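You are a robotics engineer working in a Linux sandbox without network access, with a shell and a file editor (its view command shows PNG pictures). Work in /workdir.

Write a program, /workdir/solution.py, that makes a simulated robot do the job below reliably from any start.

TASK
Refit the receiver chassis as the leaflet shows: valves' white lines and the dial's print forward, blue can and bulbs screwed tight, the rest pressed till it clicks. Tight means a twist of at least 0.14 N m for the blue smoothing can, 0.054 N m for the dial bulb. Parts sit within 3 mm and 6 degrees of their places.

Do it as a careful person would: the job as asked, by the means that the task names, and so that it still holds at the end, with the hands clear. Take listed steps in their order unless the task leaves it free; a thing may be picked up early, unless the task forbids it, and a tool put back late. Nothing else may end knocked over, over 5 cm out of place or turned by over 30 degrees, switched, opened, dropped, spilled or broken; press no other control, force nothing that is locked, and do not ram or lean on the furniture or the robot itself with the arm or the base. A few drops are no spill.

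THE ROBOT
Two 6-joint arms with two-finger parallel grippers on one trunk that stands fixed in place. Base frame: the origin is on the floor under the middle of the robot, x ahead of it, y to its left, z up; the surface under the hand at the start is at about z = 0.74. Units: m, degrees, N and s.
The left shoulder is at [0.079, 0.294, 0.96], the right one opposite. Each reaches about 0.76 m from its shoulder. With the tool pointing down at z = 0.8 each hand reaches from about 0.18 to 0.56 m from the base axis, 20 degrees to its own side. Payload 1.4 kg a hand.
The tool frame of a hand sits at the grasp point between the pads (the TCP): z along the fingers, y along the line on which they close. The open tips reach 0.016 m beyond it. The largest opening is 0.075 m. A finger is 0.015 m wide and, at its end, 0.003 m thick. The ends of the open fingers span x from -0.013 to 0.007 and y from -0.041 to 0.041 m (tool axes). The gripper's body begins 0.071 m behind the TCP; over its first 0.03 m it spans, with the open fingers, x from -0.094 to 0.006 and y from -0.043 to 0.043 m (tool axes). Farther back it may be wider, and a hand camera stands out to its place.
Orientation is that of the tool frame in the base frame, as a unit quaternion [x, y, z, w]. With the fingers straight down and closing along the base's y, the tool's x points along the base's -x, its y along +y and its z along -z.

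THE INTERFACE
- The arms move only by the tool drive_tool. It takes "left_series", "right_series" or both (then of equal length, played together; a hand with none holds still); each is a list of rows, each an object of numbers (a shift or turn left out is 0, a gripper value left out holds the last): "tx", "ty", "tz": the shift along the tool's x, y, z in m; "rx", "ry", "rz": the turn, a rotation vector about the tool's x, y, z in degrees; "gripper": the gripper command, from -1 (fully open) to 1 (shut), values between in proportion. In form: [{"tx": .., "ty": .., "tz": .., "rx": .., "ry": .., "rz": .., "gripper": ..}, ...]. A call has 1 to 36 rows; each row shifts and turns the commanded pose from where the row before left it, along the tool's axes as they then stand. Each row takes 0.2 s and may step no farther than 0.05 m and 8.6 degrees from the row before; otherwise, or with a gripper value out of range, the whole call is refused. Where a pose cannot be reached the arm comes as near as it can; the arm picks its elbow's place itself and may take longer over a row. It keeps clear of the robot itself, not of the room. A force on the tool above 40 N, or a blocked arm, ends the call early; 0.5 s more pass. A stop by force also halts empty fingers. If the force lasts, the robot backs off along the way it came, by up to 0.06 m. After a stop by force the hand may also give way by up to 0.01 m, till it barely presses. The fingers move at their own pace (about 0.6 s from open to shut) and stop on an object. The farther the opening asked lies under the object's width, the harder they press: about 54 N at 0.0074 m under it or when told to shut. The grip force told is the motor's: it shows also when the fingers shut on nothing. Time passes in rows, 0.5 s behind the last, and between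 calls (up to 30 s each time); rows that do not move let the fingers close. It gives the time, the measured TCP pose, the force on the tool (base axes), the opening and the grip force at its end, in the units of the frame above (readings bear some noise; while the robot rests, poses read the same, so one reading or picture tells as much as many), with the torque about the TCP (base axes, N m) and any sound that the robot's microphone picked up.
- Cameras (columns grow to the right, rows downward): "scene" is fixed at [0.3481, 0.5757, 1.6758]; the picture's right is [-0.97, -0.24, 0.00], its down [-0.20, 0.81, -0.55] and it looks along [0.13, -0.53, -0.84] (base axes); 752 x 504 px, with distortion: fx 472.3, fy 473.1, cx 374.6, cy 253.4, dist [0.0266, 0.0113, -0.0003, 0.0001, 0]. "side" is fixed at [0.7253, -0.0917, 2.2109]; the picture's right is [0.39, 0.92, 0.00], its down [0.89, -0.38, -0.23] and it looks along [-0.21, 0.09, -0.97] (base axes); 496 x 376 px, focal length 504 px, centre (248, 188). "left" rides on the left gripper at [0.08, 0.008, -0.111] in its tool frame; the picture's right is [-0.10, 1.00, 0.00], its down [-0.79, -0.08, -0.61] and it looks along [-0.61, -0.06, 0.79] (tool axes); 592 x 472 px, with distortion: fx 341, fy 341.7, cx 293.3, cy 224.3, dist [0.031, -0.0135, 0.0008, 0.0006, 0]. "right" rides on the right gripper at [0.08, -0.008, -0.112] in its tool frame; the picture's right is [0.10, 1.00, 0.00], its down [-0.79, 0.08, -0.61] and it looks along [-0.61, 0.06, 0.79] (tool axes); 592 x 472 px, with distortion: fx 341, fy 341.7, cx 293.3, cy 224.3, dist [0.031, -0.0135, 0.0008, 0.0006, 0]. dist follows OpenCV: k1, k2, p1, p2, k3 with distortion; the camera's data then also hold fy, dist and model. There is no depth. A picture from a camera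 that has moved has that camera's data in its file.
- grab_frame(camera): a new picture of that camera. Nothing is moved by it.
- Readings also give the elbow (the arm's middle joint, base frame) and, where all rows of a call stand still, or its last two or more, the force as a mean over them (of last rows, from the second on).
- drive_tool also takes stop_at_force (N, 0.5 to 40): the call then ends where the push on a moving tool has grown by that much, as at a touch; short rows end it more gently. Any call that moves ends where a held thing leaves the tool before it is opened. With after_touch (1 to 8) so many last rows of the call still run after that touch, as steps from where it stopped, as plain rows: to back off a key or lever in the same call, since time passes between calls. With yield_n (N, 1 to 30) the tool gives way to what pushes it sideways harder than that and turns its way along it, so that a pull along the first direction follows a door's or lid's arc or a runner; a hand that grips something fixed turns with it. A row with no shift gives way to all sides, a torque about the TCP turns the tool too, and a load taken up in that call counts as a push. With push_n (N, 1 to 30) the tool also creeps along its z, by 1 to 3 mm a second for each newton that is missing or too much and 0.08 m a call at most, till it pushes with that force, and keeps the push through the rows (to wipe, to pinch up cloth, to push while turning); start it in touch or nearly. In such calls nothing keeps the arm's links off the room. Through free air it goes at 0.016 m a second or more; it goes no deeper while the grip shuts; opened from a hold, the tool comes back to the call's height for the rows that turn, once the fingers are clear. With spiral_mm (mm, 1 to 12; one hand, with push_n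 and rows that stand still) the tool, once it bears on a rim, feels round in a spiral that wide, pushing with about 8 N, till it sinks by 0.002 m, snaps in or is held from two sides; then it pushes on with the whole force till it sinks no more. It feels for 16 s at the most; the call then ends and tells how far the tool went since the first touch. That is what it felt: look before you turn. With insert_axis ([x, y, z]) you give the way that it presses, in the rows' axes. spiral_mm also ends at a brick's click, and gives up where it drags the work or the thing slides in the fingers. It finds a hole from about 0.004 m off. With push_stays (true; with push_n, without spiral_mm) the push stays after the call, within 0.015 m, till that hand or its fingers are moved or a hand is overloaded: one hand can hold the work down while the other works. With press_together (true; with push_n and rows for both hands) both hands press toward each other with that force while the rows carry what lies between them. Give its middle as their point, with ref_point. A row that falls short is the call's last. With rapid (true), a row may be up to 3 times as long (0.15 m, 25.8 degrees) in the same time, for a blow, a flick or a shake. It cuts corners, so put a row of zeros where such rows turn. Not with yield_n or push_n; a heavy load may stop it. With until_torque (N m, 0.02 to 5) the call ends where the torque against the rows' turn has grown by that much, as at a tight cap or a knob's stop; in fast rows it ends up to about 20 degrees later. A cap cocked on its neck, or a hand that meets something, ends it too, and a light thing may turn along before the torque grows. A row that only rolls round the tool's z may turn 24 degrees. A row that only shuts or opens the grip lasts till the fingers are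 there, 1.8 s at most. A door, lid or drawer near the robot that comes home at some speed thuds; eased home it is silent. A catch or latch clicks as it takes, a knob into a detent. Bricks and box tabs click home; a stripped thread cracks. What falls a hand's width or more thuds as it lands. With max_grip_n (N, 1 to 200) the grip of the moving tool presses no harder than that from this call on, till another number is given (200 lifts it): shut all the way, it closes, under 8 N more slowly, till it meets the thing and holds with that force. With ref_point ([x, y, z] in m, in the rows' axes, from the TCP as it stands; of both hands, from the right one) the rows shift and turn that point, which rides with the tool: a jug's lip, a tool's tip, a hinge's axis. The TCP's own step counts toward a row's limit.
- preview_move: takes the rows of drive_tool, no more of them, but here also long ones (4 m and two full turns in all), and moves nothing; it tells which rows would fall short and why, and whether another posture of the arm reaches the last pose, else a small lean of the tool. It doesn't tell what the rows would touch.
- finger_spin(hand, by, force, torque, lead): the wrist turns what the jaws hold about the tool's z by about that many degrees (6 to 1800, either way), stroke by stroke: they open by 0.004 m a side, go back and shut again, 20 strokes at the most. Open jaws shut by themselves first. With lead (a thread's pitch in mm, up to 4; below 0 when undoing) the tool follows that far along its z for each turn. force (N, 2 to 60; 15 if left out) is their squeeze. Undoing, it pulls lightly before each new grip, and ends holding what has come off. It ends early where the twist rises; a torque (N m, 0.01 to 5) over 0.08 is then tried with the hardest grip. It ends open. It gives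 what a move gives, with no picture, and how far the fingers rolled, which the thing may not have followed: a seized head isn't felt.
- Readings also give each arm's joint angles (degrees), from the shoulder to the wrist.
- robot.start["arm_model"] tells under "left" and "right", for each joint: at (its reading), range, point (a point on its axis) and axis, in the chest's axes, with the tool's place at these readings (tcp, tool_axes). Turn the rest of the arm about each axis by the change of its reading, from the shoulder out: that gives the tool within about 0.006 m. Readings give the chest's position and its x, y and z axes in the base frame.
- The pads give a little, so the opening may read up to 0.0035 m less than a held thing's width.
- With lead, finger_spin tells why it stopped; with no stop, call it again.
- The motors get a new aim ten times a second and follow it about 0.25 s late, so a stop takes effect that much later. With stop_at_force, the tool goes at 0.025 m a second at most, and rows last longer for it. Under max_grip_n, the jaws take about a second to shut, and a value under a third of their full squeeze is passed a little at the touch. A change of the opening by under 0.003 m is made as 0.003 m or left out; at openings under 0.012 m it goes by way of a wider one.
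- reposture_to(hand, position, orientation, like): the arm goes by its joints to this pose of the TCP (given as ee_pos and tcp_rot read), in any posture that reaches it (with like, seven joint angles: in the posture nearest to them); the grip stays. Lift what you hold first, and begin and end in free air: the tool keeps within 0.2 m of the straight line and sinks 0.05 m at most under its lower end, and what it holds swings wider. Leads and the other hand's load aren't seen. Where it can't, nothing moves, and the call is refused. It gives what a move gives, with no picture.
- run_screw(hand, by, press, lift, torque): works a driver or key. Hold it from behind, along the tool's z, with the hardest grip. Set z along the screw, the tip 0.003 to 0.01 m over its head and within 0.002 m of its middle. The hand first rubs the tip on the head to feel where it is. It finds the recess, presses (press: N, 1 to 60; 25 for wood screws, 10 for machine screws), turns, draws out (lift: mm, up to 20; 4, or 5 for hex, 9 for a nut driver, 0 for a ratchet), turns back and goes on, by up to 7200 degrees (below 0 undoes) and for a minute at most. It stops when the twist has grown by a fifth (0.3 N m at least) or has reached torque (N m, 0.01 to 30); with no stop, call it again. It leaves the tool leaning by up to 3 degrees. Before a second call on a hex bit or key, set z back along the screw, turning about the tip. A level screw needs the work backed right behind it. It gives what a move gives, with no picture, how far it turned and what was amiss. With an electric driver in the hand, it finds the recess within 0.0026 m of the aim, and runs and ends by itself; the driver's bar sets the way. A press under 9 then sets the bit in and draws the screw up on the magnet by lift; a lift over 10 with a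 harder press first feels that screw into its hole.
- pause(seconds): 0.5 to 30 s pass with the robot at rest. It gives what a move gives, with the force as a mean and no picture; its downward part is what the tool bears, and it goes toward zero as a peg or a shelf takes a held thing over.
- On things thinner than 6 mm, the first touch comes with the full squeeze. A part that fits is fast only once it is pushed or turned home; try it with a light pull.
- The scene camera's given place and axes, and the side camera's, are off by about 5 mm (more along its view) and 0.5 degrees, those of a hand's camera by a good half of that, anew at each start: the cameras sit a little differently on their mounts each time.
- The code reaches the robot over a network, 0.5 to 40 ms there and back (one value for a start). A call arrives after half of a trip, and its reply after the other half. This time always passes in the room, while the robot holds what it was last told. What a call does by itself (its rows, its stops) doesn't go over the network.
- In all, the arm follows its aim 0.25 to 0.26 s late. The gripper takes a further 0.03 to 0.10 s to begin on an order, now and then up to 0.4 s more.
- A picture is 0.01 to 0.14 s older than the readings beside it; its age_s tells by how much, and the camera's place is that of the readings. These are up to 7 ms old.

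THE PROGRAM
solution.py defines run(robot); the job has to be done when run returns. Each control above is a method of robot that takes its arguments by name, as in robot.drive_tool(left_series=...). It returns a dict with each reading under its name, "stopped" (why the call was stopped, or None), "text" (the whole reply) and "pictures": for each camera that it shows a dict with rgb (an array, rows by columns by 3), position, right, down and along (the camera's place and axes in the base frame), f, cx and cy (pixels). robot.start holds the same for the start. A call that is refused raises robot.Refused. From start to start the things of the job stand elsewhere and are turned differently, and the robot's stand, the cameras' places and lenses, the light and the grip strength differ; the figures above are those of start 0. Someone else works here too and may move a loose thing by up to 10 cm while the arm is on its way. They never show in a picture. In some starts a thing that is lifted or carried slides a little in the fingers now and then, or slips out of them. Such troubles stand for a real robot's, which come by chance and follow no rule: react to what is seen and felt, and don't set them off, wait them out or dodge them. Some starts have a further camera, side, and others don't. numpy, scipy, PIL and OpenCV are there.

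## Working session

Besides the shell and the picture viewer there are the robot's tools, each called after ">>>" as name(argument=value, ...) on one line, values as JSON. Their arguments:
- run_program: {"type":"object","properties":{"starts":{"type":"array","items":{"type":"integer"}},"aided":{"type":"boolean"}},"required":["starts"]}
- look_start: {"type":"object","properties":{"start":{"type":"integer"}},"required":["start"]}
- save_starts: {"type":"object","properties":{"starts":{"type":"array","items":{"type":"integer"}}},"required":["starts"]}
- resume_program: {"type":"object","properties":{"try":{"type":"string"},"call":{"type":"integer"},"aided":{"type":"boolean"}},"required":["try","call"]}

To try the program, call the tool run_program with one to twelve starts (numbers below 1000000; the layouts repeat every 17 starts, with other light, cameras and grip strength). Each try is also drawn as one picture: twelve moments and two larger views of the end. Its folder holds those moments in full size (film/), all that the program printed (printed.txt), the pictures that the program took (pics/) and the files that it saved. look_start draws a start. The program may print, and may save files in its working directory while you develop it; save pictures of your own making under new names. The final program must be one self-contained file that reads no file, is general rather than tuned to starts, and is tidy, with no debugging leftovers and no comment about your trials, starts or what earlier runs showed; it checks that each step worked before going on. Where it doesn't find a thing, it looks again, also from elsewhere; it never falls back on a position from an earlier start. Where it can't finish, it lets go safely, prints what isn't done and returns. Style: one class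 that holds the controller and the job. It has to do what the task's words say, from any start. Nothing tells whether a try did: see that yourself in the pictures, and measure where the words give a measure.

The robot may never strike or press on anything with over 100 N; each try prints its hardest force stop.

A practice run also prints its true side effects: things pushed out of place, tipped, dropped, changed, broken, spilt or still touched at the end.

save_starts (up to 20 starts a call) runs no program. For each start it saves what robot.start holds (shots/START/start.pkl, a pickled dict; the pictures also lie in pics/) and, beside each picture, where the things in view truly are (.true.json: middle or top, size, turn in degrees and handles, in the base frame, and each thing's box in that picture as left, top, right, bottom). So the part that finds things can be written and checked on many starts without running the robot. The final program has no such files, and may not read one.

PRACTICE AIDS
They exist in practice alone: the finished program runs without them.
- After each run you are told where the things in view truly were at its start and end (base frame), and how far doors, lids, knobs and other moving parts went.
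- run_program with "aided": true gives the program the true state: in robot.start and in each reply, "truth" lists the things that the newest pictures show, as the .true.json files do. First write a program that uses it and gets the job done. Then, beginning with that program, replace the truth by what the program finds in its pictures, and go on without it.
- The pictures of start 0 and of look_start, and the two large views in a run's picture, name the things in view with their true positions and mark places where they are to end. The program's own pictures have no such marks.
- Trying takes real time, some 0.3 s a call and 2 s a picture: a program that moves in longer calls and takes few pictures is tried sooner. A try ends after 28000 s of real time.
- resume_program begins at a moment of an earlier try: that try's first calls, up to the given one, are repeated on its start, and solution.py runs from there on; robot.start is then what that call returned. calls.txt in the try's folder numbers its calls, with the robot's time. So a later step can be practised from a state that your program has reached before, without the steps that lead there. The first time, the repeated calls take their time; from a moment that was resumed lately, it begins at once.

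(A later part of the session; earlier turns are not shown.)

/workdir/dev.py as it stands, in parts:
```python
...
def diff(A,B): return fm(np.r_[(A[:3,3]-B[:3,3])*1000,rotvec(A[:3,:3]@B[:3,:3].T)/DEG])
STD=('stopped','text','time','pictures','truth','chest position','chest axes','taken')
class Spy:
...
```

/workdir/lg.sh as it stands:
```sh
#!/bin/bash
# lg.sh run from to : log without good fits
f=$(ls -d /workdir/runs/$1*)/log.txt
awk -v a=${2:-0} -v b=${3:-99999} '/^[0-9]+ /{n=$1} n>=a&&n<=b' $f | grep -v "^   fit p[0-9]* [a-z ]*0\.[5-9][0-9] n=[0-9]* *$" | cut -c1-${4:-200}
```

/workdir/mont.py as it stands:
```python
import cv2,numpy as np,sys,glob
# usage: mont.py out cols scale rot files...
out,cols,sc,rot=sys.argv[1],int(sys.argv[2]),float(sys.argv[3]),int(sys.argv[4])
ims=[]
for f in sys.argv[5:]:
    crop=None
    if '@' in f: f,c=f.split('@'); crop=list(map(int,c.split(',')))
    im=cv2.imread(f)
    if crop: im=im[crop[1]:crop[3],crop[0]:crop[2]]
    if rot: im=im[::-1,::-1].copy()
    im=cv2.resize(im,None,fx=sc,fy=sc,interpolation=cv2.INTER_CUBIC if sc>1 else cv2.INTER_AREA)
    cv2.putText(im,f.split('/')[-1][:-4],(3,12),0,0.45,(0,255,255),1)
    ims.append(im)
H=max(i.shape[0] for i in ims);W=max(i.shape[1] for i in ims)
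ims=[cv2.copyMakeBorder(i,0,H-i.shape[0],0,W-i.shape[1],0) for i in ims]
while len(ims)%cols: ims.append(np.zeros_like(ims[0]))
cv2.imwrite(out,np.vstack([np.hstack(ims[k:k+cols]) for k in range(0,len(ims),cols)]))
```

```bash
cd /workdir; ./lg.sh 011 | grep -v "^[0-9].*[0-9]  $" | sed 's/ local.*//'
```

```text
=== gold valve (call 11)
PLAN gold valve 40 -7.5 0.0 0.7
   fit p15 many 0.60 n=1116 can tray:0.31
   fit p17 many 0.61 n=1099 can tray:0.30
SEAT gold valve [-0.2 0.3 14.8 0.1 -0.1 0.1]
=== hover (call 24)
SEAT gold valve [4.5 -1.3 11.8 -0.5 -1.5 0.3]
   true gold valve [598 -3 835] foot/top [0.793, 0.876] yaw 4.0 tilt 2 | believed [599.9 -2.9 835.1] yaw 3.0 tilt 1.6 
=== lowered (call 26)
32 55s l 4 [600.9 -8.2 845.8] err [161.1 -84.3 180.7 -18.2 -40.0 1.7] F [-4 3 0] [-0.02 -0.05 0.04] gap 29.4 55.0 stopped in row 4 (left hand): the arm was blocked; the commanded pose is now the measu
33 56s l 4 [595.0 -4.7 838.3] err [5.7 -3.1 17.2 -0.8 -1.7 0.1] F [-2 1 5] [-0.01 -0.06 -0.01] gap 29.4 54.9  {'stops so far': 1}
CLICK False
SEAT gold valve [4.6 -1.5 11.9 -0.4 -1.2 0.4]
35 58s l 1 [578.4 3.2 812.7] err [-10.9 4.8 -8.4 1.3 2.7 -0.4] F [-4 2 -0] [-0.01 -0.10 0.03] gap 44.4 0.1  {'stops so far': 1}
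36 60s l 9 [563.9 9.9 820.3] err [-15.8 6.7 -23.0 2.1 5.0 -0.8] F [-1 0 0] [0.03 0.00 0.00] gap 44.4 0.0  {'stops so far': 1}
SEAT gold valve [4.5 -1.8 11.9 0.2 -1.4 0.4]
   true gold valve [594 -3 833] foot/top [0.791, 0.875] yaw -14.0 tilt 3 | believed [599.9 -3.9 835.2] yaw 3.1 tilt 1.5 
=== red valve (call 37)
PLAN red valve 25 -30.0 0.0 0.82
38 69s l 30 [529.8 229.4 828.1] err [-12.6 7.4 -9.2 2.2 5.1 -0.6] F [-1 2 -1] [0.01 -0.02 0.02] gap 44.4 0.0  {'stops so far': 1}
40 72s l 10 [525.3 231.0 782.8] err [-15.7 9.2 -8.3 2.1 4.9 -0.9] F [3 -2 0] [0.01 0.05 0.00] gap 44.4 0.1  {'stops so far': 1}
   fit p41 many 0.68 n=766 red valve:0.14
42 74s l 7 [524.6 230.8 781.2] err [-16.3 9.1 -10.1 2.0 4.9 -0.7] F [1 -0 -0] [0.00 -0.05 -0.02] gap 44.4 0.1  {'stops so far': 1}
   fit p43 many 0.68 n=747 red valve:0.13
44 77s l 7 [524.8 230.3 782.0] err [-16.0 9.0 -9.1 2.1 4.9 -0.7] F [1 -0 -0] [-0.01 0.02 0.02] gap 44.4 0.0  {'stops so far': 1}
   fit p45 many 0.68 n=765 red valve:0.10
46 78s l 1 [525.1 228.6 782.5] err [-15.7 7.3 -8.6 1.7 4.9 -0.9] F [-1 -1 0] [0.04 -0.09 -0.01] gap 27.6 55.0  {'stops so far': 1}
47 81s l 11 [509.0 237.6 797.3] err [-16.6 9.1 -10.3 2.1 5.3 -0.6] F [3 -1 -0] [-0.01 0.07 0.01] gap 27.6 54.9  {'stops so far': 1}
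   fit p48 many 0.43 n=871 first screen:0.14 black valve:0.19 grey valve:0.32
   fit p48 red valve 0.37 n=53 
49 86s l 18 [561.9 148.3 833.2] err [-10.0 6.6 -11.4 2.0 4.2 -0.6] F [-2 1 0] [0.01 0.00 -0.01] gap 27.6 55.0  {'stops so far': 1}
   fit p50 many 0.53 n=987 valve tray:0.04 gold valve:0.20 black valve:0.06 glass valve:0.11
   fit p50 red valve 0.43 n=46 
51 89s l 7 [568.1 142.8 831.8] err [-5.3 5.6 -2.1 1.7 2.2 -0.6] F [-0 0 3] [0.01 -0.06 -0.05] gap 27.6 55.1  {'stops so far': 1}
   fit p52 many 0.52 n=957 valve tray:0.02 gold valve:0.14 black valve:0.10 glass valve:0.11
   fit p52 red valve 0.41 n=38 
53 91s l 7 [572.6 136.0 827.7] err [-5.4 5.7 -8.2 1.7 2.8 -0.7] F [-0 1 1] [0.01 -0.06 0.03] gap 27.3 55.2  {'stops so far': 1}
   fit p54 many 0.53 n=974 valve tray:0.00 gold valve:0.15 black valve:0.09
   fit p54 red valve 0.37 n=36 
55 94s l 7 [572.4 136.3 828.6] err [-5.0 6.3 -10.7 1.7 2.7 -0.6] F [4 -1 2] [0.02 0.03 -0.01] gap 27.3 54.7  {'stops so far': 1}
   fit p56 many 0.53 n=990 valve tray:0.01 gold valve:0.16 black valve:0.09
   fit p56 red valve 0.43 n=36 
57 97s l 7 [572.1 135.5 828.9] err [-5.0 4.5 -11.2 1.7 2.5 -0.8] F [8 -2 1] [0.00 0.01 -0.03] gap 27.3 54.9  {'stops so far': 1}
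   fit p58 many 0.53 n=999 valve tray:0.02 gold valve:0.13 black valve:0.09
   fit p58 red valve 0.45 n=38 
SEAT red valve [-0.7 0.4 10.2 -0.0 0.4 -0.1]
=== hover (call 58)
59 100s l 12 [571.2 135.6 825.3] err [-5.5 5.3 1.6 1.6 1.9 -0.5] F [0 -0 5] [-0.03 -0.03 -0.03] gap 27.3 54.7  {'stops so far': 1}
   fit p60 many 0.51 n=994 valve tray:0.01 gold valve:0.13 black valve:0.07
SEAT red valve [-0.5 0.1 7.6 -0.3 -0.1 0.1]
   true red valve [589 129 831] foot/top [0.789, 0.872] yaw 7.0 tilt 2 | believed [589.7 128.2 830.9] yaw 2.8 tilt 0.3 
=== lowered (call 60)
61 102s l 4 [570.3 136.6 821.3] err [14.4 -0.9 24.0 -0.5 -3.3 -0.5] F [-0 -0 8] [-0.09 -0.19 0.00] gap 27.3 54.8  {'stops so far': 1}
62 104s l 4 [568.4 137.8 819.7] err [33.7 -6.6 45.5 -2.1 -8.3 -0.5] F [-1 -1 13] [-0.16 -0.31 0.01] gap 27.3 54.9  {'stops so far': 1}
63 105s l 4 [566.9 137.3 817.9] err [54.4 -14.4 64.6 -3.8 -13.4 -0.8] F [2 -0 18] [-0.25 -0.43 -0.05] gap 27.3 54.7  {'stops so far': 1}
64 106s l 4 [565.1 138.3 811.5] err [75.6 -21.0 76.7 -5.3 -18.0 -0.8] F [1 0 20] [-0.21 -0.33 -0.04] gap 27.3 55.2  {'heard': 'snap', 'stops so far': 1}
65 108s l 8 [571.4 135.5 817.8] err [-0.6 3.2 0.4 1.1 1.0 -0.6] F [2 -0 4] [-0.08 0.03 -0.03] gap 27.3 54.3  {'stops so far': 1}
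CLICK True
   fit p66 many 0.50 n=988 valve tray:0.03 gold valve:0.13 black valve:0.08
   fit p66 red valve 0.49 n=38 
SEAT red valve [0.2 -0.3 0.3 -0.2 -0.0 -0.0]
67 110s l 1 [564.9 138.5 814.2] err [-7.1 6.2 -3.2 1.5 2.5 -0.6] F [-2 1 1] [-0.01 -0.08 -0.04] gap 44.1 0.1  {'stops so far': 1}
68 112s l 9 [556.3 139.6 833.0] err [-12.9 5.5 -15.8 2.2 4.7 -0.9] F [-5 2 0] [0.00 0.01 -0.02] gap 44.1 0.1  {'stops so far': 1}
   fit p69 many 0.53 n=1083 valve tray:0.06 gold valve:0.24 red valve:0.26 black valve:0.08 glass valve:0.34
SEAT red valve [0.2 -0.4 0.3 -0.2 0.0 -0.0]
   true red valve [589 128 823] foot/top [0.782, 0.865] yaw 7.0 tilt 2 | believed [590.6 127.7 823.6] yaw 2.7 tilt 0.2 
=== first screen (call 69)
PLAN first screen 45 -30.0 -22.5 0.7
70 120s l 27 [693.0 372.6 816.5] err [-11.3 5.6 -20.4 2.1 4.8 -0.7] F [4 1 0] [-0.02 0.03 0.02] gap 54.2 0.1  {'stops so far': 1}
72 123s l 11 [688.7 376.2 771.2] err [-13.4 7.7 -16.2 2.2 4.6 -0.7] F [1 0 0] [-0.01 -0.01 -0.01] gap 54.2 0.0  {'stops so far': 1}
74 125s l 7 [687.5 376.2 769.4] err [-14.5 6.9 -17.7 2.1 4.7 -0.8] F [1 0 0] [-0.04 0.03 -0.03] gap 54.2 0.1  {'stops so far': 1}
76 128s l 7 [687.3 376.4 768.0] err [-14.9 7.3 -19.5 2.2 5.1 -0.8] F [1 0 -0] [0.06 0.01 -0.03] gap 54.2 0.0  {'stops so far': 1}
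78 129s l 1 [687.4 376.4 767.9] err [-14.8 7.3 -19.6 2.3 4.9 -0.8] F [1 0 1] [-0.01 -0.03 0.03] gap 37.4 54.9  {'stops so far': 1}
79 132s l 10 [674.2 382.8 777.5] err [-14.0 6.8 -16.7 2.1 5.1 -0.7] F [-0 -0 -0] [-0.02 0.00 0.02] gap 37.4 54.9  {'stops so far': 1}
81 139s l 30 [570.2 11.7 883.7] err [-11.0 4.7 -25.5 2.3 5.2 -0.7] F [2 -2 -0] [0.00 0.01 -0.01] gap 37.4 54.9  {'stops so far': 1}
   fit p82 many 0.69 n=649 gold valve:0.22
   fit p82 first screen 0.43 n=56 
83 142s l 7 [567.8 10.6 874.5] err [-13.1 4.7 -24.7 2.3 5.3 -0.9] F [-0 1 -1] [-0.01 0.01 -0.01] gap 37.4 55.5  {'stops so far': 1}
   fit p84 many 0.68 n=707 gold valve:0.07
85 144s l 7 [568.5 10.6 874.5] err [-12.5 5.0 -24.5 2.3 5.0 -0.8] F [1 -1 0] [-0.02 0.04 0.00] gap 37.4 54.8  {'stops so far': 1}
   fit p86 many 0.67 n=709 gold valve:0.06
87 147s l 7 [568.9 11.5 871.8] err [-12.3 5.5 -27.0 2.5 5.3 -0.8] F [2 -0 -0] [-0.03 0.01 -0.02] gap 37.4 54.9  {'stops so far': 1}
   fit p88 many 0.68 n=709 gold valve:0.04
89 149s l 7 [568.5 11.3 872.1] err [-12.4 5.9 -26.9 2.3 5.3 -0.7] F [-0 0 -1] [-0.02 0.01 0.00] gap 37.4 54.9  {'stops so far': 1}
   fit p90 many 0.68 n=707 gold valve:0.03
SEAT first screen [-17.3 1.1 59.8 0.2 5.7 -0.7]
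=== hover (call 90)
91 157s l 36 [579.2 4.3 810.6] err [-1.6 -1.1 1.0 -0.3 0.6 -0.6] F [-2 1 3] [-0.02 -0.03 0.06] gap 37.4 53.8  {'stops so far': 1}
   fit p92 many 0.61 n=628 gold valve:0.20
   fit p92 first screen 0.16 n=47 
SEAT first screen [-1.1 -0.1 1.1 -0.6 0.1 -0.4]
   true first screen [594 -1 815] foot/top [0.783, 0.847] yaw -19.0 tilt 2 | believed [595.1 -1.8 814.1] yaw -20.1 tilt 0.6 
=== lowered (call 92)
93 159s l 4 [577.0 3.5 808.4] err [23.6 -15.8 36.9 -3.9 -6.3 -0.5] F [-2 0 8] [-0.04 -0.09 -0.05] gap 37.4 54.3  {'stops so far': 1}
94 161s l 4 [574.9 4.4 805.7] err [49.9 -30.8 67.2 -7.7 -12.8 -0.6] F [3 -1 13] [-0.10 -0.10 -0.05] gap 37.4 53.8  {'stops so far': 1}
95 162s l 4 [573.2 5.8 801.5] err [78.7 -46.6 91.5 -11.4 -19.5 -0.6] F [4 -3 15] [0.04 -0.18 0.09] gap 37.1 52.0  {'heard': 'snap', 'stops so far': 1}
96 164s l 8 [578.7 2.8 808.8] err [4.4 -4.7 7.9 -1.1 -1.3 -0.6] F [-2 1 3] [-0.10 -0.34 -0.06] gap 37.1 52.5  {'stops so far': 1}
CLICK True
   fit p97 many 0.60 n=632 gold valve:0.29
   fit p97 first screen 0.18 n=46 
SEAT first screen [-0.1 -0.3 -0.4 -0.4 -0.2 -0.4]
98 166s l 1 [569.1 8.7 798.7] err [-5.2 1.2 -2.2 0.1 0.9 -0.5] F [-2 2 4] [0.08 -0.08 -0.02] gap 53.9 0.3  {'stops so far': 1}
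99 168s l 9 [557.0 13.9 809.5] err [-12.3 5.1 -19.4 1.7 3.8 -0.6] F [1 -1 0] [-0.02 0.00 0.00] gap 53.9 0.0  {'stops so far': 1}
   fit p100 many 0.65 n=767 gold valve:0.14
SEAT first screen [-0.1 -0.2 0.1 -0.3 0.0 -0.4]
   true first screen [596 -2 813] foot/top [0.782, 0.844] yaw -19.0 tilt 0 | believed [596.0 -2.4 813.1] yaw -20.1 tilt 0.3 
=== second screen (call 100)
PLAN second screen 30 -22.5 -37.5 0.8
101 177s l 29 [439.0 368.4 833.2] err [-11.4 7.1 1.3 2.1 5.1 -0.6] F [-0 -0 0] [0.02 0.00 -0.01] gap 53.9 0.2  {'stops so far': 1}
103 180s l 10 [434.2 371.7 786.8] err [-15.5 9.7 2.1 2.0 5.0 -0.7] F [0 -0 1] [-0.04 -0.01 0.02] gap 53.9 0.0  {'stops so far': 1}
   fit p104 many 0.54 n=537 chassis:0.31 second screen:0.16
105 182s l 7 [435.1 372.0 787.2] err [-15.3 9.2 1.9 2.0 5.0 -0.8] F [-2 0 0] [0.03 0.00 0.00] gap 53.9 0.1  {'stops so far': 1}
   fit p106 many 0.54 n=542 chassis:0.30 second screen:0.15
107 185s l 7 [435.4 372.4 787.0] err [-15.2 9.3 1.6 2.1 4.7 -0.7] F [0 -0 -0] [-0.02 -0.01 0.00] gap 53.9 0.0  {'stops so far': 1}
   fit p108 many 0.54 n=539 chassis:0.28 second screen:0.15
109 187s l 1 [435.3 372.4 786.9] err [-15.3 9.3 1.5 1.9 4.8 -0.8] F [-1 -1 -0] [0.00 0.02 0.01] gap 35.3 54.7  {'stops so far': 1}
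110 190s l 13 [422.5 380.6 816.0] err [-13.1 8.3 3.9 2.1 5.0 -0.9] F [1 0 -0] [-0.01 0.00 0.01] gap 35.3 54.7  {'stops so far': 1}
112 196s l 23 [562.2 148.5 909.9] err [-9.0 9.4 -15.9 3.0 5.2 0.0] F [2 0 1] [0.07 0.01 0.03] gap 35.3 54.7  {'stops so far': 1}
   fit p113 many 0.59 n=816 valve tray:0.05 gold valve:0.06 red valve:0.21 black valve:0.08
114 198s l 7 [562.2 146.9 909.2] err [-7.1 13.2 -9.0 3.4 4.1 0.2] F [-3 2 2] [0.00 -0.03 0.05] gap 35.3 54.1  {'stops so far': 1}
   fit p115 many 0.58 n=798 valve tray:0.06 gold valve:0.04 red valve:0.09 black valve:0.10
116 201s l 7 [562.2 146.7 909.2] err [-6.4 13.4 -8.6 3.5 4.0 0.1] F [-6 3 -0] [0.05 -0.04 0.09] gap 35.3 54.2  {'stops so far': 1}
   fit p117 many 0.57 n=800 valve tray:0.05 gold valve:0.04 red valve:0.09 black valve:0.09
118 203s l 7 [562.3 146.7 909.5] err [-6.4 13.2 -8.3 3.5 4.3 0.2] F [-0 2 2] [0.00 -0.02 0.05] gap 35.3 54.6  {'stops so far': 1}
   fit p119 many 0.58 n=798 valve tray:0.06 gold valve:0.05 red valve:0.08 black valve:0.08
120 206s l 7 [562.3 146.6 909.6] err [-6.4 13.1 -8.4 3.5 4.2 0.0] F [2 1 3] [-0.03 0.01 0.06] gap 35.3 54.4  {'stops so far': 1}
   fit p121 many 0.58 n=804 valve tray:0.06 gold valve:0.05 red valve:0.10 black valve:0.08
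SEAT second screen [-17.7 7.7 78.0 0.5 5.3 0.2]
=== hover (call 121)
122 214s l 36 [574.6 144.0 900.1] err [6.0 10.9 71.2 0.3 -3.9 0.2] F [-10 5 22] [-0.40 -0.16 -0.14] gap 35.3 53.9  {'stops so far': 1}
   fit p123 many 0.56 n=660 valve tray:0.06 gold valve:0.03 red valve:0.12 black valve:0.07
SEAT second screen [0.9 15.2 76.4 2.5 -3.3 0.2]
   true second screen [597 140 890] foot/top [0.857, 0.922] yaw -23.0 tilt 4 | believed [596.7 140.5 889.3] yaw -34.7 tilt 4.2 
=== lowered (call 123)
124 216s l 4 [573.8 144.1 893.6] err [28.1 4.9 94.5 -1.3 -9.0 0.2] F [-10 6 26] [-0.57 -0.33 -0.08] gap 35.3 54.4  {'stops so far': 1}
125 217s l 4 [571.7 144.7 890.1] err [48.7 -1.7 114.2 -3.0 -14.4 0.3] F [-11 6 30] [-0.59 -0.45 -0.13] gap 35.3 54.1  {'stops so far': 1}
126 218s l 4 [571.4 144.7 888.8] err [72.2 -9.2 133.5 -4.8 -19.9 0.1] F [-10 5 35] [-0.75 -0.61 -0.13] gap 35.3 54.9  {'stops so far': 1}
127 219s l 4 [575.3 147.5 904.0] err [100.8 -14.2 166.7 -6.4 -27.7 0.8] F [-7 2 1] [-0.11 -0.10 0.00] gap 35.3 54.0 stopped in row 2 (left hand): the force on the tool passed its limit at 42 N (the re
128 222s l 12 [580.0 147.6 905.6] err [130.7 -22.2 183.7 -8.0 -34.6 1.4] F [-4 2 1] [-0.01 -0.06 0.01] gap 35.3 54.4 stopped in row 10 (left hand): the force on the tool passed its limit at 44 N (the 
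129 223s l 13 [543.3 152.0 828.0] err [119.6 -25.9 118.8 -6.2 -28.2 0.2] F [2 -0 -1] [-0.05 -0.06 0.01] gap 0.0 38.2 stopped in row 5 (left hand): the held thing left the tool; the commanded pose is n
130 225s l 4 [563.1 137.4 821.6] err [0.2 3.6 2.1 0.3 0.1 0.0] F [0 0 1] [0.02 0.05 -0.02] gap 0.0 38.3  {'stops so far': '3, the hardest at 44 N'}
CLICK False
   fit p131 left first finger 0.06 n=104 
   fit p131 many 0.40 n=995 first screen:0.34
   fit p131 many 0.41 n=986 valve tray:0.29 gold valve:0.21 black valve:0.12
   fit p131 second screen None 
SEAT second screen [-8.7 -0.6 -8.4 -0.3 1.6 0.1]
132 227s l 1 [562.0 136.6 819.6] err [-0.9 2.8 0.1 0.3 0.2 -0.1] F [0 0 0] [0.02 -0.02 -0.01] gap 54.2 0.2  {'stops so far': '3, the hardest at 44 N'}
133 230s l 9 [561.3 138.6 849.2] err [-0.8 1.9 -0.4 0.3 0.4 0.1] F [0 0 -0] [0.04 0.01 0.04] gap 54.2 0.0  {'stops so far': '3, the hardest at 44 N'}
   fit p134 many 0.39 n=1038 valve tray:0.33 gold valve:0.00 red valve:0.05 second screen:0.12 black valve:0.09 glass valve:0.13
   fit p134 many 0.39 n=1037 gold valve:0.00 red valve:0.06 second screen:0.12 black valve:0.31
SEAT second screen [-8.7 -0.5 -8.5 -0.4 1.6 0.1]
   true second screen [678 196 771] foot/top [0.74, 0.802] yaw 172.0 tilt 0 | believed [583.0 132.8 804.5] yaw -34.8 tilt 1.7 
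135 234s l 12 [266.7 313.6 985.6] err [2.0 1.7 3.6 0.3 0.1 -0.3] F [0 -1 2] [0.06 -0.03 -0.01] gap 54.2 0.0  {'stops so far': '3, the hardest at 44 N'}
=== first coil can (call 135)
PLAN first coil can 45 15.0 7.5 0.65
136 239s r 18 [561.4 -226.8 840.1] err [0.8 -1.3 -2.2 -0.4 0.1 -0.0] F [0 1 0] [0.01 0.01 0.01] gap 46.9 0.1  {'stops so far': '3, the hardest at 44 N'}
   fit p137 many 0.57 n=537 first coil can:0.27
138 243s r 10 [561.2 -225.3 797.8] err [1.3 -0.9 -2.6 -0.4 0.1 -0.1] F [1 -0 -0] [-0.01 -0.02 0.01] gap 46.9 0.0  {'stops so far': '3, the hardest at 44 N'}
   fit p139 many 0.50 n=487 first coil can:0.10 second coil can:0.08 blue can:0.00
140 245s r 1 [561.2 -225.8 797.6] err [1.3 -1.4 -2.8 -0.3 0.2 -0.1] F [0 -0 -0] [-0.02 -0.03 0.01] gap 32.5 54.9  {'stops so far': '3, the hardest at 44 N'}
141 247s r 11 [559.6 -225.6 819.9] err [-0.8 -0.8 -5.3 -0.3 0.8 -0.2] F [0 -0 0] [0.03 -0.02 0.03] gap 32.5 55.1  {'stops so far': '3, the hardest at 44 N'}
   fit p142 first coil can 0.46 n=37 
143 255s r 30 [588.3 61.9 853.4] err [-2.2 -1.1 -9.3 -0.8 0.7 0.2] F [-8 -7 -2] [0.05 -0.03 -0.01] gap 32.5 54.8  {'stops so far': '3, the hardest at 44 N'}
   fit p144 many 0.34 n=720 chassis:0.34 gold valve:0.15 red valve:0.06 second screen:0.15 glass valve:0.15
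   fit p144 many 0.34 n=733 chassis:0.33 valve tray:0.32 gold valve:0.16 red valve:0.06 second screen:0.14 glass valve:0.15
   fit p144 first coil can 0.37 n=36 
145 259s r 7 [591.6 61.6 850.6] err [-1.2 -3.2 -9.7 -1.0 0.7 0.1] F [3 2 0] [-0.02 0.00 0.00] gap 32.5 54.8  {'stops so far': '3, the hardest at 44 N'}
< truncated lines 170-288 >
... {'stops so far': '4, the hardest at 44 N'}
215 383s l 4 [528.6 -68.2 833.3] err [37.5 -28.3 62.4 -8.0 -9.6 -0.3] F [0 0 10] [-0.05 0.00 -0.01] gap 28.3 54.8  {'stops so far': '4, the hardest at 44 N'}
216 385s l 4 [526.7 -67.3 830.6] err [57.7 -44.6 86.8 -11.5 -14.2 -0.4] F [0 1 14] [-0.09 -0.05 0.03] gap 28.3 55.5  {'stops so far': '4, the hardest at 44 N'}
217 386s l 4 [524.7 -65.9 826.8] err [78.8 -61.3 106.7 -15.2 -18.9 -0.5] F [1 -0 19] [-0.10 -0.10 -0.01] gap 28.3 54.9  {'stops so far': '4, the hardest at 44 N'}
218 387s l 4 [523.7 -66.1 821.6] err [101.8 -80.2 121.9 -19.0 -23.7 -0.6] F [-1 1 22] [-0.17 -0.30 -0.05] gap 28.7 54.8  {'heard': 'snap', 'stops so far': '4, the hardest at 44 N'}
219 390s l 10 [530.1 -69.1 830.7] err [3.2 -1.3 3.0 -1.0 -0.7 -0.2] F [-7 4 -0] [-0.16 -0.12 -0.01] gap 28.7 55.4  {'stops so far': '4, the hardest at 44 N'}
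CLICK True
   fit p220 many 0.51 n=1117 gold valve:0.07 second coil can:0.33 blue can:0.31 voltage plug:0.25
SEAT black valve [1.3 -1.3 0.2 -0.8 -0.3 0.0]
221 392s l 1 [528.4 -67.9 830.1] err [1.5 -0.1 2.4 -0.4 -0.2 -0.0] F [-1 1 0] [-0.06 -0.03 0.00] gap 44.4 0.1  {'stops so far': '4, the hardest at 44 N'}
222 394s l 10 [529.7 -66.8 862.3] err [-0.7 3.2 -1.5 0.5 0.2 -0.1] F [-2 1 -1] [0.00 -0.05 0.02] gap 44.4 0.1  {'stops so far': '4, the hardest at 44 N'}
   fit p223 many 0.51 n=1178 gold valve:0.08 blue can:0.22 voltage plug:0.20 first bulb:0.25
SEAT black valve [1.3 -1.2 -0.0 -0.9 -0.3 0.0]
   true black valve [531 -69 825] foot/top [0.782, 0.868] yaw 3.0 tilt 1 | believed [531.8 -68.8 825.3] yaw 2.7 tilt 1.0 
=== glass valve (call 223)
PLAN glass valve 25 -15.0 0.0 0.8
224 404s l 36 [606.8 290.1 843.7] err [-0.5 1.4 -0.1 0.3 0.1 -0.2] F [-1 -1 -0] [0.04 -0.03 0.00] gap 44.4 0.0  {'stops so far': '4, the hardest at 44 N'}
   fit p225 many 0.46 n=501 red valve:0.02 second screen:0.10 first coil can:0.28
226 407s l 10 [603.0 292.4 796.9] err [0.3 2.0 -0.5 0.2 0.1 -0.1] F [5 1 -1] [0.03 0.02 -0.01] gap 44.4 0.1  {'stops so far': '4, the hardest at 44 N'}
   fit p227 many 0.50 n=514 red valve:0.13 second screen:0.03
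228 409s l 1 [602.9 292.1 796.6] err [0.2 1.7 -0.8 0.2 0.1 -0.2] F [-0 -0 1] [0.04 -0.02 0.01] gap 28.7 55.2  {'stops so far': '4, the hardest at 44 N'}
229 412s l 11 [601.8 292.4 819.3] err [-1.1 2.0 -2.7 0.4 0.6 -0.2] F [1 -0 0] [-0.03 0.02 0.03] gap 28.7 55.4  {'stops so far': '4, the hardest at 44 N'}
   fit p230 many 0.52 n=522 red valve:0.10 second screen:0.14 first coil can:0.05
231 420s l 31 [520.8 -3.2 856.5] err [-1.8 2.6 -5.4 0.6 0.5 -0.2] F [2 -2 0] [0.04 -0.02 -0.01] gap 28.7 54.6  {'stops so far': '4, the hardest at 44 N'}
   fit p232 many 0.50 n=959 gold valve:0.01 red valve:0.00 first screen:0.01 second screen:0.03 first coil can:0.28 black valve:0.31
233 422s l 7 [525.4 -5.1 852.2] err [-1.5 2.7 -4.1 0.5 0.7 -0.3] F [-1 -1 -0] [0.02 -0.01 0.00] gap 28.7 54.9  {'stops so far': '4, the hardest at 44 N'}
   fit p234 many 0.50 n=958 gold valve:0.19 red valve:0.00 first screen:0.00 second screen:0.05 first coil can:0.31 black valve:0.28
SEAT glass valve [-0.9 0.2 17.3 -0.1 0.2 -0.2]
=== hover (call 234)
235 426s l 12 [526.2 -5.5 844.6] err [-0.6 2.4 5.8 0.6 -0.1 -0.1] F [5 -5 3] [0.01 0.06 -0.02] gap 28.7 54.7  {'stops so far': '4, the hardest at 44 N'}
   fit p236 many 0.49 n=927 gold valve:0.04 red valve:0.02 first screen:0.00 second screen:0.03 first coil can:0.30
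SEAT glass valve [0.2 -0.1 9.7 0.0 -0.6 0.1]
   true glass valve [527 -5 837] foot/top [0.791, 0.883] yaw 2.0 tilt 0 | believed [527.5 -4.6 838.0] yaw 2.8 tilt 0.6 
=== lowered (call 236)
237 428s l 4 [525.5 -4.8 841.1] err [13.2 -5.9 28.1 -1.7 -3.9 -0.0] F [-1 1 7] [0.00 0.01 0.02] gap 28.7 54.8  {'stops so far': '4, the hardest at 44 N'}
238 430s l 4 [525.1 -4.8 837.7] err [28.7 -15.3 48.6 -4.1 -7.7 -0.0] F [-1 1 10] [-0.02 -0.01 -0.04] gap 28.7 55.5  {'stops so far': '4, the hardest at 44 N'}
239 431s l 4 [523.6 -4.7 835.7] err [44.2 -25.2 68.6 -6.8 -11.8 -0.0] F [-1 -1 15] [-0.02 -0.01 -0.03] gap 28.7 54.8  {'stops so far': '4, the hardest at 44 N'}
240 432s l 4 [522.3 -4.3 830.5] err [60.6 -35.4 83.7 -8.8 -15.4 -0.1] F [-0 -0 18] [0.02 -0.17 -0.06] gap 28.7 55.0  {'heard': 'snap', 'stops so far': '4, the hardest at 44 N'}
241 434s l 7 [526.1 -5.9 835.2] err [1.7 -0.0 1.9 -0.1 -0.2 -0.2] F [2 -2 1] [0.04 0.00 -0.05] gap 28.7 55.5  {'stops so far': '4, the hardest at 44 N'}
CLICK True
   fit p242 many 0.51 n=884 gold valve:0.17 red valve:0.01 first screen:0.00 second screen:0.03 first coil can:0.34
   fit p242 glass valve 0.47 n=21 
SEAT glass valve [0.2 -0.2 0.7 -0.1 0.2 0.2]
243 436s l 1 [523.4 -4.3 832.2] err [-1.0 1.6 -1.1 0.4 0.1 -0.1] F [-1 2 -1] [0.01 -0.04 -0.03] gap 44.8 0.1  {'stops so far': '4, the hardest at 44 N'}
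244 438s l 9 [524.2 -4.8 864.0] err [-0.7 1.4 -2.1 0.4 0.2 -0.1] F [-1 1 -1] [-0.01 0.01 -0.01] gap 44.8 0.1  {'stops so far': '4, the hardest at 44 N'}
   fit p245 many 0.49 n=1058 gold valve:0.16 red valve:0.00 second screen:0.03 first coil can:0.29
SEAT glass valve [0.1 -0.3 0.7 -0.1 0.2 0.2]
   true glass valve [528 -5 828] foot/top [0.782, 0.874] yaw 2.0 tilt 0 | believed [528.1 -4.6 829.0] yaw 2.9 tilt 0.2 
=== grey valve (call 245)
PLAN grey valve 20 -52.5 0.0 0.82
246 447s l 30 [542.1 290.3 834.7] err [-0.0 2.1 -0.1 0.4 0.1 -0.3] F [2 1 0] [0.01 0.01 0.00] gap 44.8 0.1  {'stops so far': '4, the hardest at 44 N'}
   fit p247 many 0.52 n=854 chassis:0.26 first screen:0.02 second screen:0.02 first coil can:0.11 second coil can:0.16 black valve:0.15 glass valve:0.22
248 450s l 10 [537.9 293.4 788.5] err [-0.1 3.2 0.8 0.6 0.3 0.1] F [0 -1 1] [-0.02 0.03 0.02] gap 44.8 0.1  {'stops so far': '4, the hardest at 44 N'}
   fit p249 many 0.57 n=838 chassis:0.31 black valve:0.25 glass valve:0.35
250 452s l 1 [537.9 293.6 788.5] err [-0.1 3.4 0.8 0.7 0.2 -0.0] F [1 0 0] [0.00 0.03 0.03] gap 29.4 54.8  {'stops so far': '4, the hardest at 44 N'}
251 456s l 12 [537.7 293.4 812.0] err [-0.4 2.5 -1.1 0.3 0.4 -0.2] F [-0 0 -0] [0.01 0.02 -0.02] gap 29.0 55.1  {'stops so far': '4, the hardest at 44 N'}
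   fit p252 many 0.56 n=793 chassis:0.28 first screen:0.11 second screen:0.03 first coil can:0.04 black valve:0.16 glass valve:0.31 dial glass:0.20
253 462s l 26 [519.4 66.0 849.2] err [-1.3 3.1 -3.4 0.6 0.5 -0.2] F [1 1 -1] [0.00 -0.04 -0.01] gap 29.0 55.0  {'stops so far': '4, the hardest at 44 N'}
   fit p254 many 0.47 n=1372 gold valve:0.05 red valve:0.03 second screen:0.07 first coil can:0.20 blue can:0.32 second bulb:0.25
255 465s l 7 [522.7 62.2 841.9] err [-1.9 3.4 -4.0 0.6 0.5 0.0] F [0 -1 0] [-0.01 0.02 0.00] gap 29.0 54.4  {'stops so far': '4, the hardest at 44 N'}
   fit p256 many 0.48 n=1366 gold valve:0.03 red valve:0.00 second screen:0.08 first coil can:0.14 blue can:0.34 second bulb:0.22
   fit p256 grey valve 0.45 n=62 
257 468s l 7 [523.8 61.5 845.3] err [-1.0 3.3 -1.1 0.5 0.4 0.0] F [-3 -0 -2] [0.00 -0.02 -0.03] gap 29.0 54.9  {'stops so far': '4, the hardest at 44 N'}
   fit p258 many 0.47 n=1370 gold valve:0.03 red valve:0.01 second screen:0.04 first coil can:0.18 second bulb:0.24
   fit p258 grey valve 0.47 n=61 
259 471s l 7 [523.0 61.3 841.4] err [-1.5 3.0 -3.5 0.7 0.3 -0.0] F [1 -0 -0] [0.01 0.06 -0.01] gap 29.0 54.5  {'stops so far': '4, the hardest at 44 N'}
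   fit p260 many 0.48 n=1349 gold valve:0.00 red valve:0.01 second screen:0.05 first coil can:0.16 blue can:0.33 second bulb:0.25
   fit p260 grey valve 0.46 n=62 
261 474s l 7 [525.2 63.2 844.0] err [0.0 3.8 -1.8 0.4 0.3 0.1] F [1 -0 -0] [-0.01 0.02 -0.02] gap 29.0 54.9  {'stops so far': '4, the hardest at 44 N'}
   fit p262 many 0.48 n=1408 gold valve:0.03 red valve:0.01 second screen:0.06 first coil can:0.17 second bulb:0.24
   fit p262 grey valve 0.46 n=61 
SEAT grey valve [1.5 2.5 17.4 -0.1 -0.1 0.3]
=== hover (call 262)
263 478s l 12 [524.0 60.5 834.6] err [-0.0 2.1 6.2 -0.0 -0.2 -0.0] F [-1 -0 2] [-0.01 0.02 0.02] gap 29.0 54.5  {'stops so far': '4, the hardest at 44 N'}
   fit p264 many 0.49 n=1328 gold valve:0.00 red valve:0.00 second screen:0.05 first coil can:0.12 blue can:0.34 second bulb:0.24
   fit p264 grey valve 0.47 n=57 
SEAT grey valve [0.5 -0.9 8.6 -0.8 -0.5 0.1]
   true grey valve [525 59 828] foot/top [0.791, 0.865] yaw 2.0 tilt 1 | believed [525.1 59.0 827.9] yaw 2.7 tilt 0.9 
=== lowered (call 264)
265 480s l 4 [523.2 60.6 831.4] err [12.8 -5.6 25.0 -2.2 -3.7 -0.2] F [1 1 5] [-0.02 0.04 0.01] gap 29.0 54.8  {'stops so far': '4, the hardest at 44 N'}
266 481s l 4 [522.9 60.5 829.2] err [26.9 -13.5 43.0 -4.1 -7.1 -0.3] F [0 -0 11] [-0.06 -0.06 0.05] gap 29.0 54.5  {'stops so far': '4, the hardest at 44 N'}
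267 483s l 4 [522.3 61.1 827.4] err [41.5 -21.0 60.1 -5.9 -10.6 -0.3] F [1 -0 16] [-0.09 -0.05 0.07] gap 29.0 55.1  {'stops so far': '4, the hardest at 44 N'}
268 484s l 4 [521.2 61.8 822.2] err [56.2 -28.8 72.5 -7.7 -13.6 -0.5] F [-1 -0 19] [-0.13 -0.19 0.05] gap 29.0 54.9  {'heard': 'snap', 'stops so far': '4, the hardest at 44 N'}
269 486s l 7 [524.3 60.8 826.1] err [3.0 0.5 2.6 -0.6 -0.5 -0.0] F [0 0 1] [-0.05 -0.03 0.06] gap 29.0 54.8  {'stops so far': '4, the hardest at 44 N'}
CLICK True
   fit p270 left first finger 0.47 n=117 
   fit p270 many 0.49 n=1301 gold valve:0.00 red valve:0.01 second screen:0.14 first coil can:0.11 second coil can:0.06 blue can:0.31 second bulb:0.17
SEAT grey valve [0.7 -1.0 0.1 -0.6 -0.2 -0.0]
271 488s l 1 [523.2 61.3 825.7] err [1.9 1.0 2.2 -0.4 -0.1 -0.1] F [0 0 1] [-0.03 0.01 0.01] gap 44.1 0.1  {'stops so far': '4, the hardest at 44 N'}
272 490s l 9 [523.6 61.2 856.2] err [-0.2 2.6 -1.5 0.3 0.4 -0.1] F [-1 0 -1] [-0.02 0.01 0.02] gap 44.1 0.1  {'stops so far': '4, the hardest at 44 N'}
   fit p273 many 0.45 n=1456 gold valve:0.02 red valve:0.01 second screen:0.04 first coil can:0.24 blue can:0.29 second bulb:0.23
SEAT grey valve [0.5 -1.0 0.0 -0.7 -0.2 -0.0]
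   true grey valve [525 59 819] foot/top [0.782, 0.856] yaw 2.0 tilt 0 | believed [525.2 58.9 819.3] yaw 2.7 tilt 0.7 
274 496s l 20 [267.5 309.7 984.1] err [1.1 -0.8 2.2 0.3 0.6 -0.5] F [3 -1 2] [0.02 0.00 0.01] gap 44.1 0.2  {'stops so far': '4, the hardest at 44 N'}
=== blue can (call 274)
PLAN blue can 10 15.0 15.0 0.9
275 500s r 16 [488.1 -298.4 854.1] err [-9.6 -8.4 5.4 -2.9 4.5 0.6] F [1 -0 0] [0.02 0.03 0.01] gap 44.8 0.1  {'stops so far': '4, the hardest at 44 N'}
   fit p276 many 0.37 n=915 can tray:0.05 blue can:0.07 voltage plug:0.07 first bulb:0.18 second bulb:0.10
   fit p276 many 0.41 n=929 chassis:0.10 dial stand:0.32 second coil can:0.05 dial glass:0.22
277 504s r 10 [478.8 -305.5 809.3] err [-14.2 -9.7 7.4 -2.8 4.5 0.6] F [1 1 0] [-0.01 0.01 0.01] gap 44.8 0.1  {'stops so far': '4, the hardest at 44 N'}
   fit p278 many 0.39 n=842 chassis:0.15 dial stand:0.35 blue can:0.16 dial glass:0.30
   fit p278 many 0.39 n=840 chassis:0.13 dial stand:0.33 blue can:0.17 dial glass:0.30
279 507s r 7 [480.8 -304.8 808.3] err [-13.5 -9.9 6.9 -2.5 4.4 0.6] F [-1 0 -0] [0.02 0.01 0.02] gap 44.8 0.0  {'stops so far': '4, the hardest at 44 N'}
   fit p280 many 0.40 n=857 chassis:0.13 blue can:0.21 dial glass:0.27
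   fit p280 many 0.42 n=865 chassis:0.05 dial stand:0.26 blue can:0.24 dial glass:0.20
281 511s r 7 [480.0 -304.6 808.0] err [-13.0 -9.3 6.1 -2.5 4.5 0.8] F [2 -0 0] [0.00 0.03 0.03] gap 44.8 0.0  {'stops so far': '4, the hardest at 44 N'}
   fit p282 many 0.41 n=858 chassis:0.06 dial stand:0.27 blue can:0.22 dial glass:0.21
   fit p282 many 0.41 n=853 chassis:0.12 dial stand:0.31 blue can:0.22 dial glass:0.25
283 513s r 1 [480.1 -302.6 809.2] err [-12.9 -7.3 7.3 -2.3 4.3 0.8] F [-1 1 -2] [0.01 0.01 -0.02] gap 30.8 54.2  {'stops so far': '4, the hardest at 44 N'}
284 516s r 14 [469.1 -310.7 840.3] err [-11.5 -8.2 6.0 -2.6 4.7 0.6] F [-1 1 -2] [0.00 0.00 0.01] gap 30.8 53.8  {'stops so far': '4, the hardest at 44 N'}
   fit p285 many 0.36 n=799 can tray:0.08 voltage plug:0.03 first bulb:0.08 second bulb:0.01
   fit p285 many 0.36 n=800 can tray:0.08 voltage plug:0.04 first bulb:0.08 second bulb:0.01
   fit p285 blue can 0.38 n=111 
286 522s r 19 [507.9 -143.3 863.9] err [-10.3 -6.2 -5.3 -2.8 4.6 0.7] F [0 -0 -0] [0.02 0.03 0.00] gap 30.8 53.6  {'stops so far': '4, the hardest at 44 N'}
   fit p287 many 0.39 n=914 can tray:0.10 red valve:0.00 second screen:0.03 black valve:0.31 voltage plug:0.10
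   fit p287 many 0.39 n=903 can tray:0.11 red valve:0.00 second screen:0.01 black valve:0.16 voltage plug:0.11
   fit p287 blue can 0.48 n=110 
288 526s r 7 [508.8 -143.2 857.6] err [-10.1 -6.1 -2.5 -2.8 4.1 0.6] F [-2 -0 -1] [-0.01 0.00 0.01] gap 30.8 54.1  {'stops so far': '4, the hardest at 44 N'}
   fit p289 many 0.39 n=911 can tray:0.11 red valve:0.00 second screen:0.04 second coil can:0.32 black valve:0.18 voltage plug:0.07
   fit p289 many 0.39 n=912 can tray:0.11 red valve:0.00 second screen:0.05 second coil can:0.31 black valve:0.16 voltage plug:0.06
290 529s r 7 [508.4 -143.3 857.7] err [-10.5 -5.8 -2.0 -2.5 4.2 0.7] F [-2 -0 -0] [0.00 0.04 -0.01] gap 30.8 53.6  {'stops so far': '4, the hardest at 44 N'}
   fit p291 many 0.39 n=912 can tray:0.10 red valve:0.00 second screen:0.02 first coil can:0.31 second coil can:0.34 black valve:0.20 voltage plug:0.07
   fit p291 many 0.39 n=914 can tray:0.10 red valve:0.00 second screen:0.02 first coil can:0.34 second coil can:0.33 black valve:0.25 voltage plug:0.07
292 532s r 7 [509.2 -142.8 858.0] err [-9.9 -6.1 -1.9 -2.7 4.1 0.6] F [4 2 2] [0.04 0.01 0.02] gap 30.8 53.5  {'stops so far': '4, the hardest at 44 N'}
   fit p293 many 0.40 n=917 can tray:0.09 red valve:0.00 second screen:0.06 first coil can:0.35 second coil can:0.31 black valve:0.24 voltage plug:0.09
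   fit p293 many 0.39 n=921 can tray:0.10 red valve:0.00 second screen:0.06 black valve:0.23 voltage plug:0.09
294 536s r 8 [518.1 -138.5 854.8] err [-11.0 -6.7 -8.4 -3.0 4.7 0.7] F [2 1 -1] [-0.01 0.04 -0.03] gap 30.8 53.4  {'stops so far': '4, the hardest at 44 N'}
   fit p295 many 0.40 n=922 can tray:0.09 red valve:0.00 second screen:0.01 first coil can:0.30 second coil can:0.04 voltage plug:0.05
   fit p295 many 0.40 n=921 can tray:0.10 red valve:0.00 second screen:0.01 first coil can:0.28 second coil can:0.05 voltage plug:0.05
   fit p295 blue can 0.46 n=110 
SEAT blue can [-2.1 -1.2 9.6 0.0 0.8 -0.0]
=== hover (call 295)
296 540s r 12 [518.4 -137.1 850.4] err [-9.4 -5.5 3.1 -2.0 3.3 0.5] F [0 1 2] [-0.01 0.10 -0.01] gap 30.4 51.6  {'stops so far': '4, the hardest at 44 N'}
   fit p297 right first finger 0.49 n=120 
   fit p297 many 0.41 n=912 can tray:0.11 red valve:0.00 second screen:0.06 first coil can:0.25 voltage plug:0.06
   fit p297 many 0.41 n=912 can tray:0.12 red valve:0.00 second screen:0.06 first coil can:0.25 voltage plug:0.05
   fit p297 blue can 0.40 n=108 
SEAT blue can [0.2 0.2 6.6 0.3 -0.5 -0.0]
   true blue can [533 -133 823] foot/top [0.788, 0.858] yaw 14.0 tilt 0 | believed [533.6 -132.4 823.6] yaw 17.6 tilt 0.6 
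=== lowered (call 297)
```

```bash
cd /workdir && sed -i "s/STD=('stopped',/STD=('stops so far','stopped',/" dev.py; ./lg.sh 011 0 999 900| grep stopped | sed 's/.*stopped/stopped/;s/{.stops.*//' | sed -n '1p;2p;4p;5p'; ./lg.sh 011 150 196 | grep -v "fit p\|true" | sed "s/{*'stops.*//;s/ local.*//;s/\[[^]]*\] err/err/" | grep "SEAT\|CLICK\|PLAN\| r 4 " | cut -c1-150
```

```text
stopped in row 4 (left hand)': 'the arm was blocked; the commanded pose is now the measured one'}
stopped in row 2 (left hand)': 'the force on the tool passed its limit at 42 N (the readings are from after the stop); the commanded pose is now the measured one'}
stopped in row 5 (left hand)': 'the held thing left the tool; the commanded pose is now the measured one'}
stopped in row 4 (right hand)': 'the arm was blocked; the commanded pose is now the measured one'}
SEAT first coil can [6.2 1.0 10.7 0.7 -1.5 -0.2]
154 272s r 4 err [50.0 31.0 82.0 8.8 -13.4 -0.3] F [1 1 12] [-0.04 -0.05 0.02] gap 32.5 55.3  
155 274s r 4 err [76.0 49.1 113.3 12.4 -19.4 -0.5] F [-2 -1 15] [-0.03 -0.15 0.01] gap 32.5 54.5  
156 275s r 4 err [103.2 68.7 138.5 16.3 -25.4 -0.4] F [-1 0 20] [-0.04 -0.17 0.01] gap 32.5 54.5  
157 276s r 4 err [132.0 89.1 158.0 20.5 -31.8 -0.5] F [1 1 24] [-0.04 -0.23 -0.04] gap 32.5 54.8  
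158 278s r 4 err [175.8 118.1 192.1 27.0 -42.5 -0.8] F [-7 -5 5] [-0.03 0.05 -0.03] gap 32.5 54.7 stopped in row 4 (right hand): the arm was blocked; 
159 280s r 4 err [2.3 1.9 10.1 -0.0 -0.7 0.0] F [2 1 3] [-0.03 -0.03 -0.05] gap 32.5 55.1  
CLICK False
SEAT first coil can [-0.8 -0.5 8.0 -0.3 0.1 -0.2]
SEAT first coil can [-1.0 -0.5 6.6 -0.2 0.2 -0.2]
PLAN second coil can 30 30.0 30.0 0.79
SEAT second coil can [-3.2 0.8 10.0 0.2 0.4 0.2]
SEAT second coil can [-1.5 0.2 2.9 -0.1 -0.2 0.2]
187 329s r 4 err [12.4 1.2 29.3 0.5 -3.0 0.5] F [1 1 7] [0.10 -0.11 -0.03] gap 31.8 53.3  
188 330s r 4 err [32.6 10.7 55.4 3.1 -8.5 0.7] F [2 0 12] [0.17 -0.22 -0.04] gap 31.8 53.4  
189 332s r 4 err [54.6 21.0 78.3 5.8 -14.4 0.5] F [-1 0 16] [0.24 -0.28 0.00] gap 31.8 53.7  
190 333s r 4 err [77.4 31.8 96.3 8.5 -19.6 0.5] F [4 1 20] [0.34 0.05 0.07] gap 31.8 53.1  {'heard': 'snap', 
CLICK True
SEAT second coil can [-2.1 -0.1 1.7 -0.1 0.8 -0.3]
SEAT second coil can [-2.1 -0.2 1.6 0.0 0.8 -0.3]
PLAN black valve 35 -45.0 0.0 0.76
```

```bash
cd /workdir && python mont.py v/m1.png 3 0.7 0 runs/011_start2/my/o{073,084,137,142,182,287}.jpg || ls runs/011_start2/my/o1[78]*
```

```text
(no output)
```

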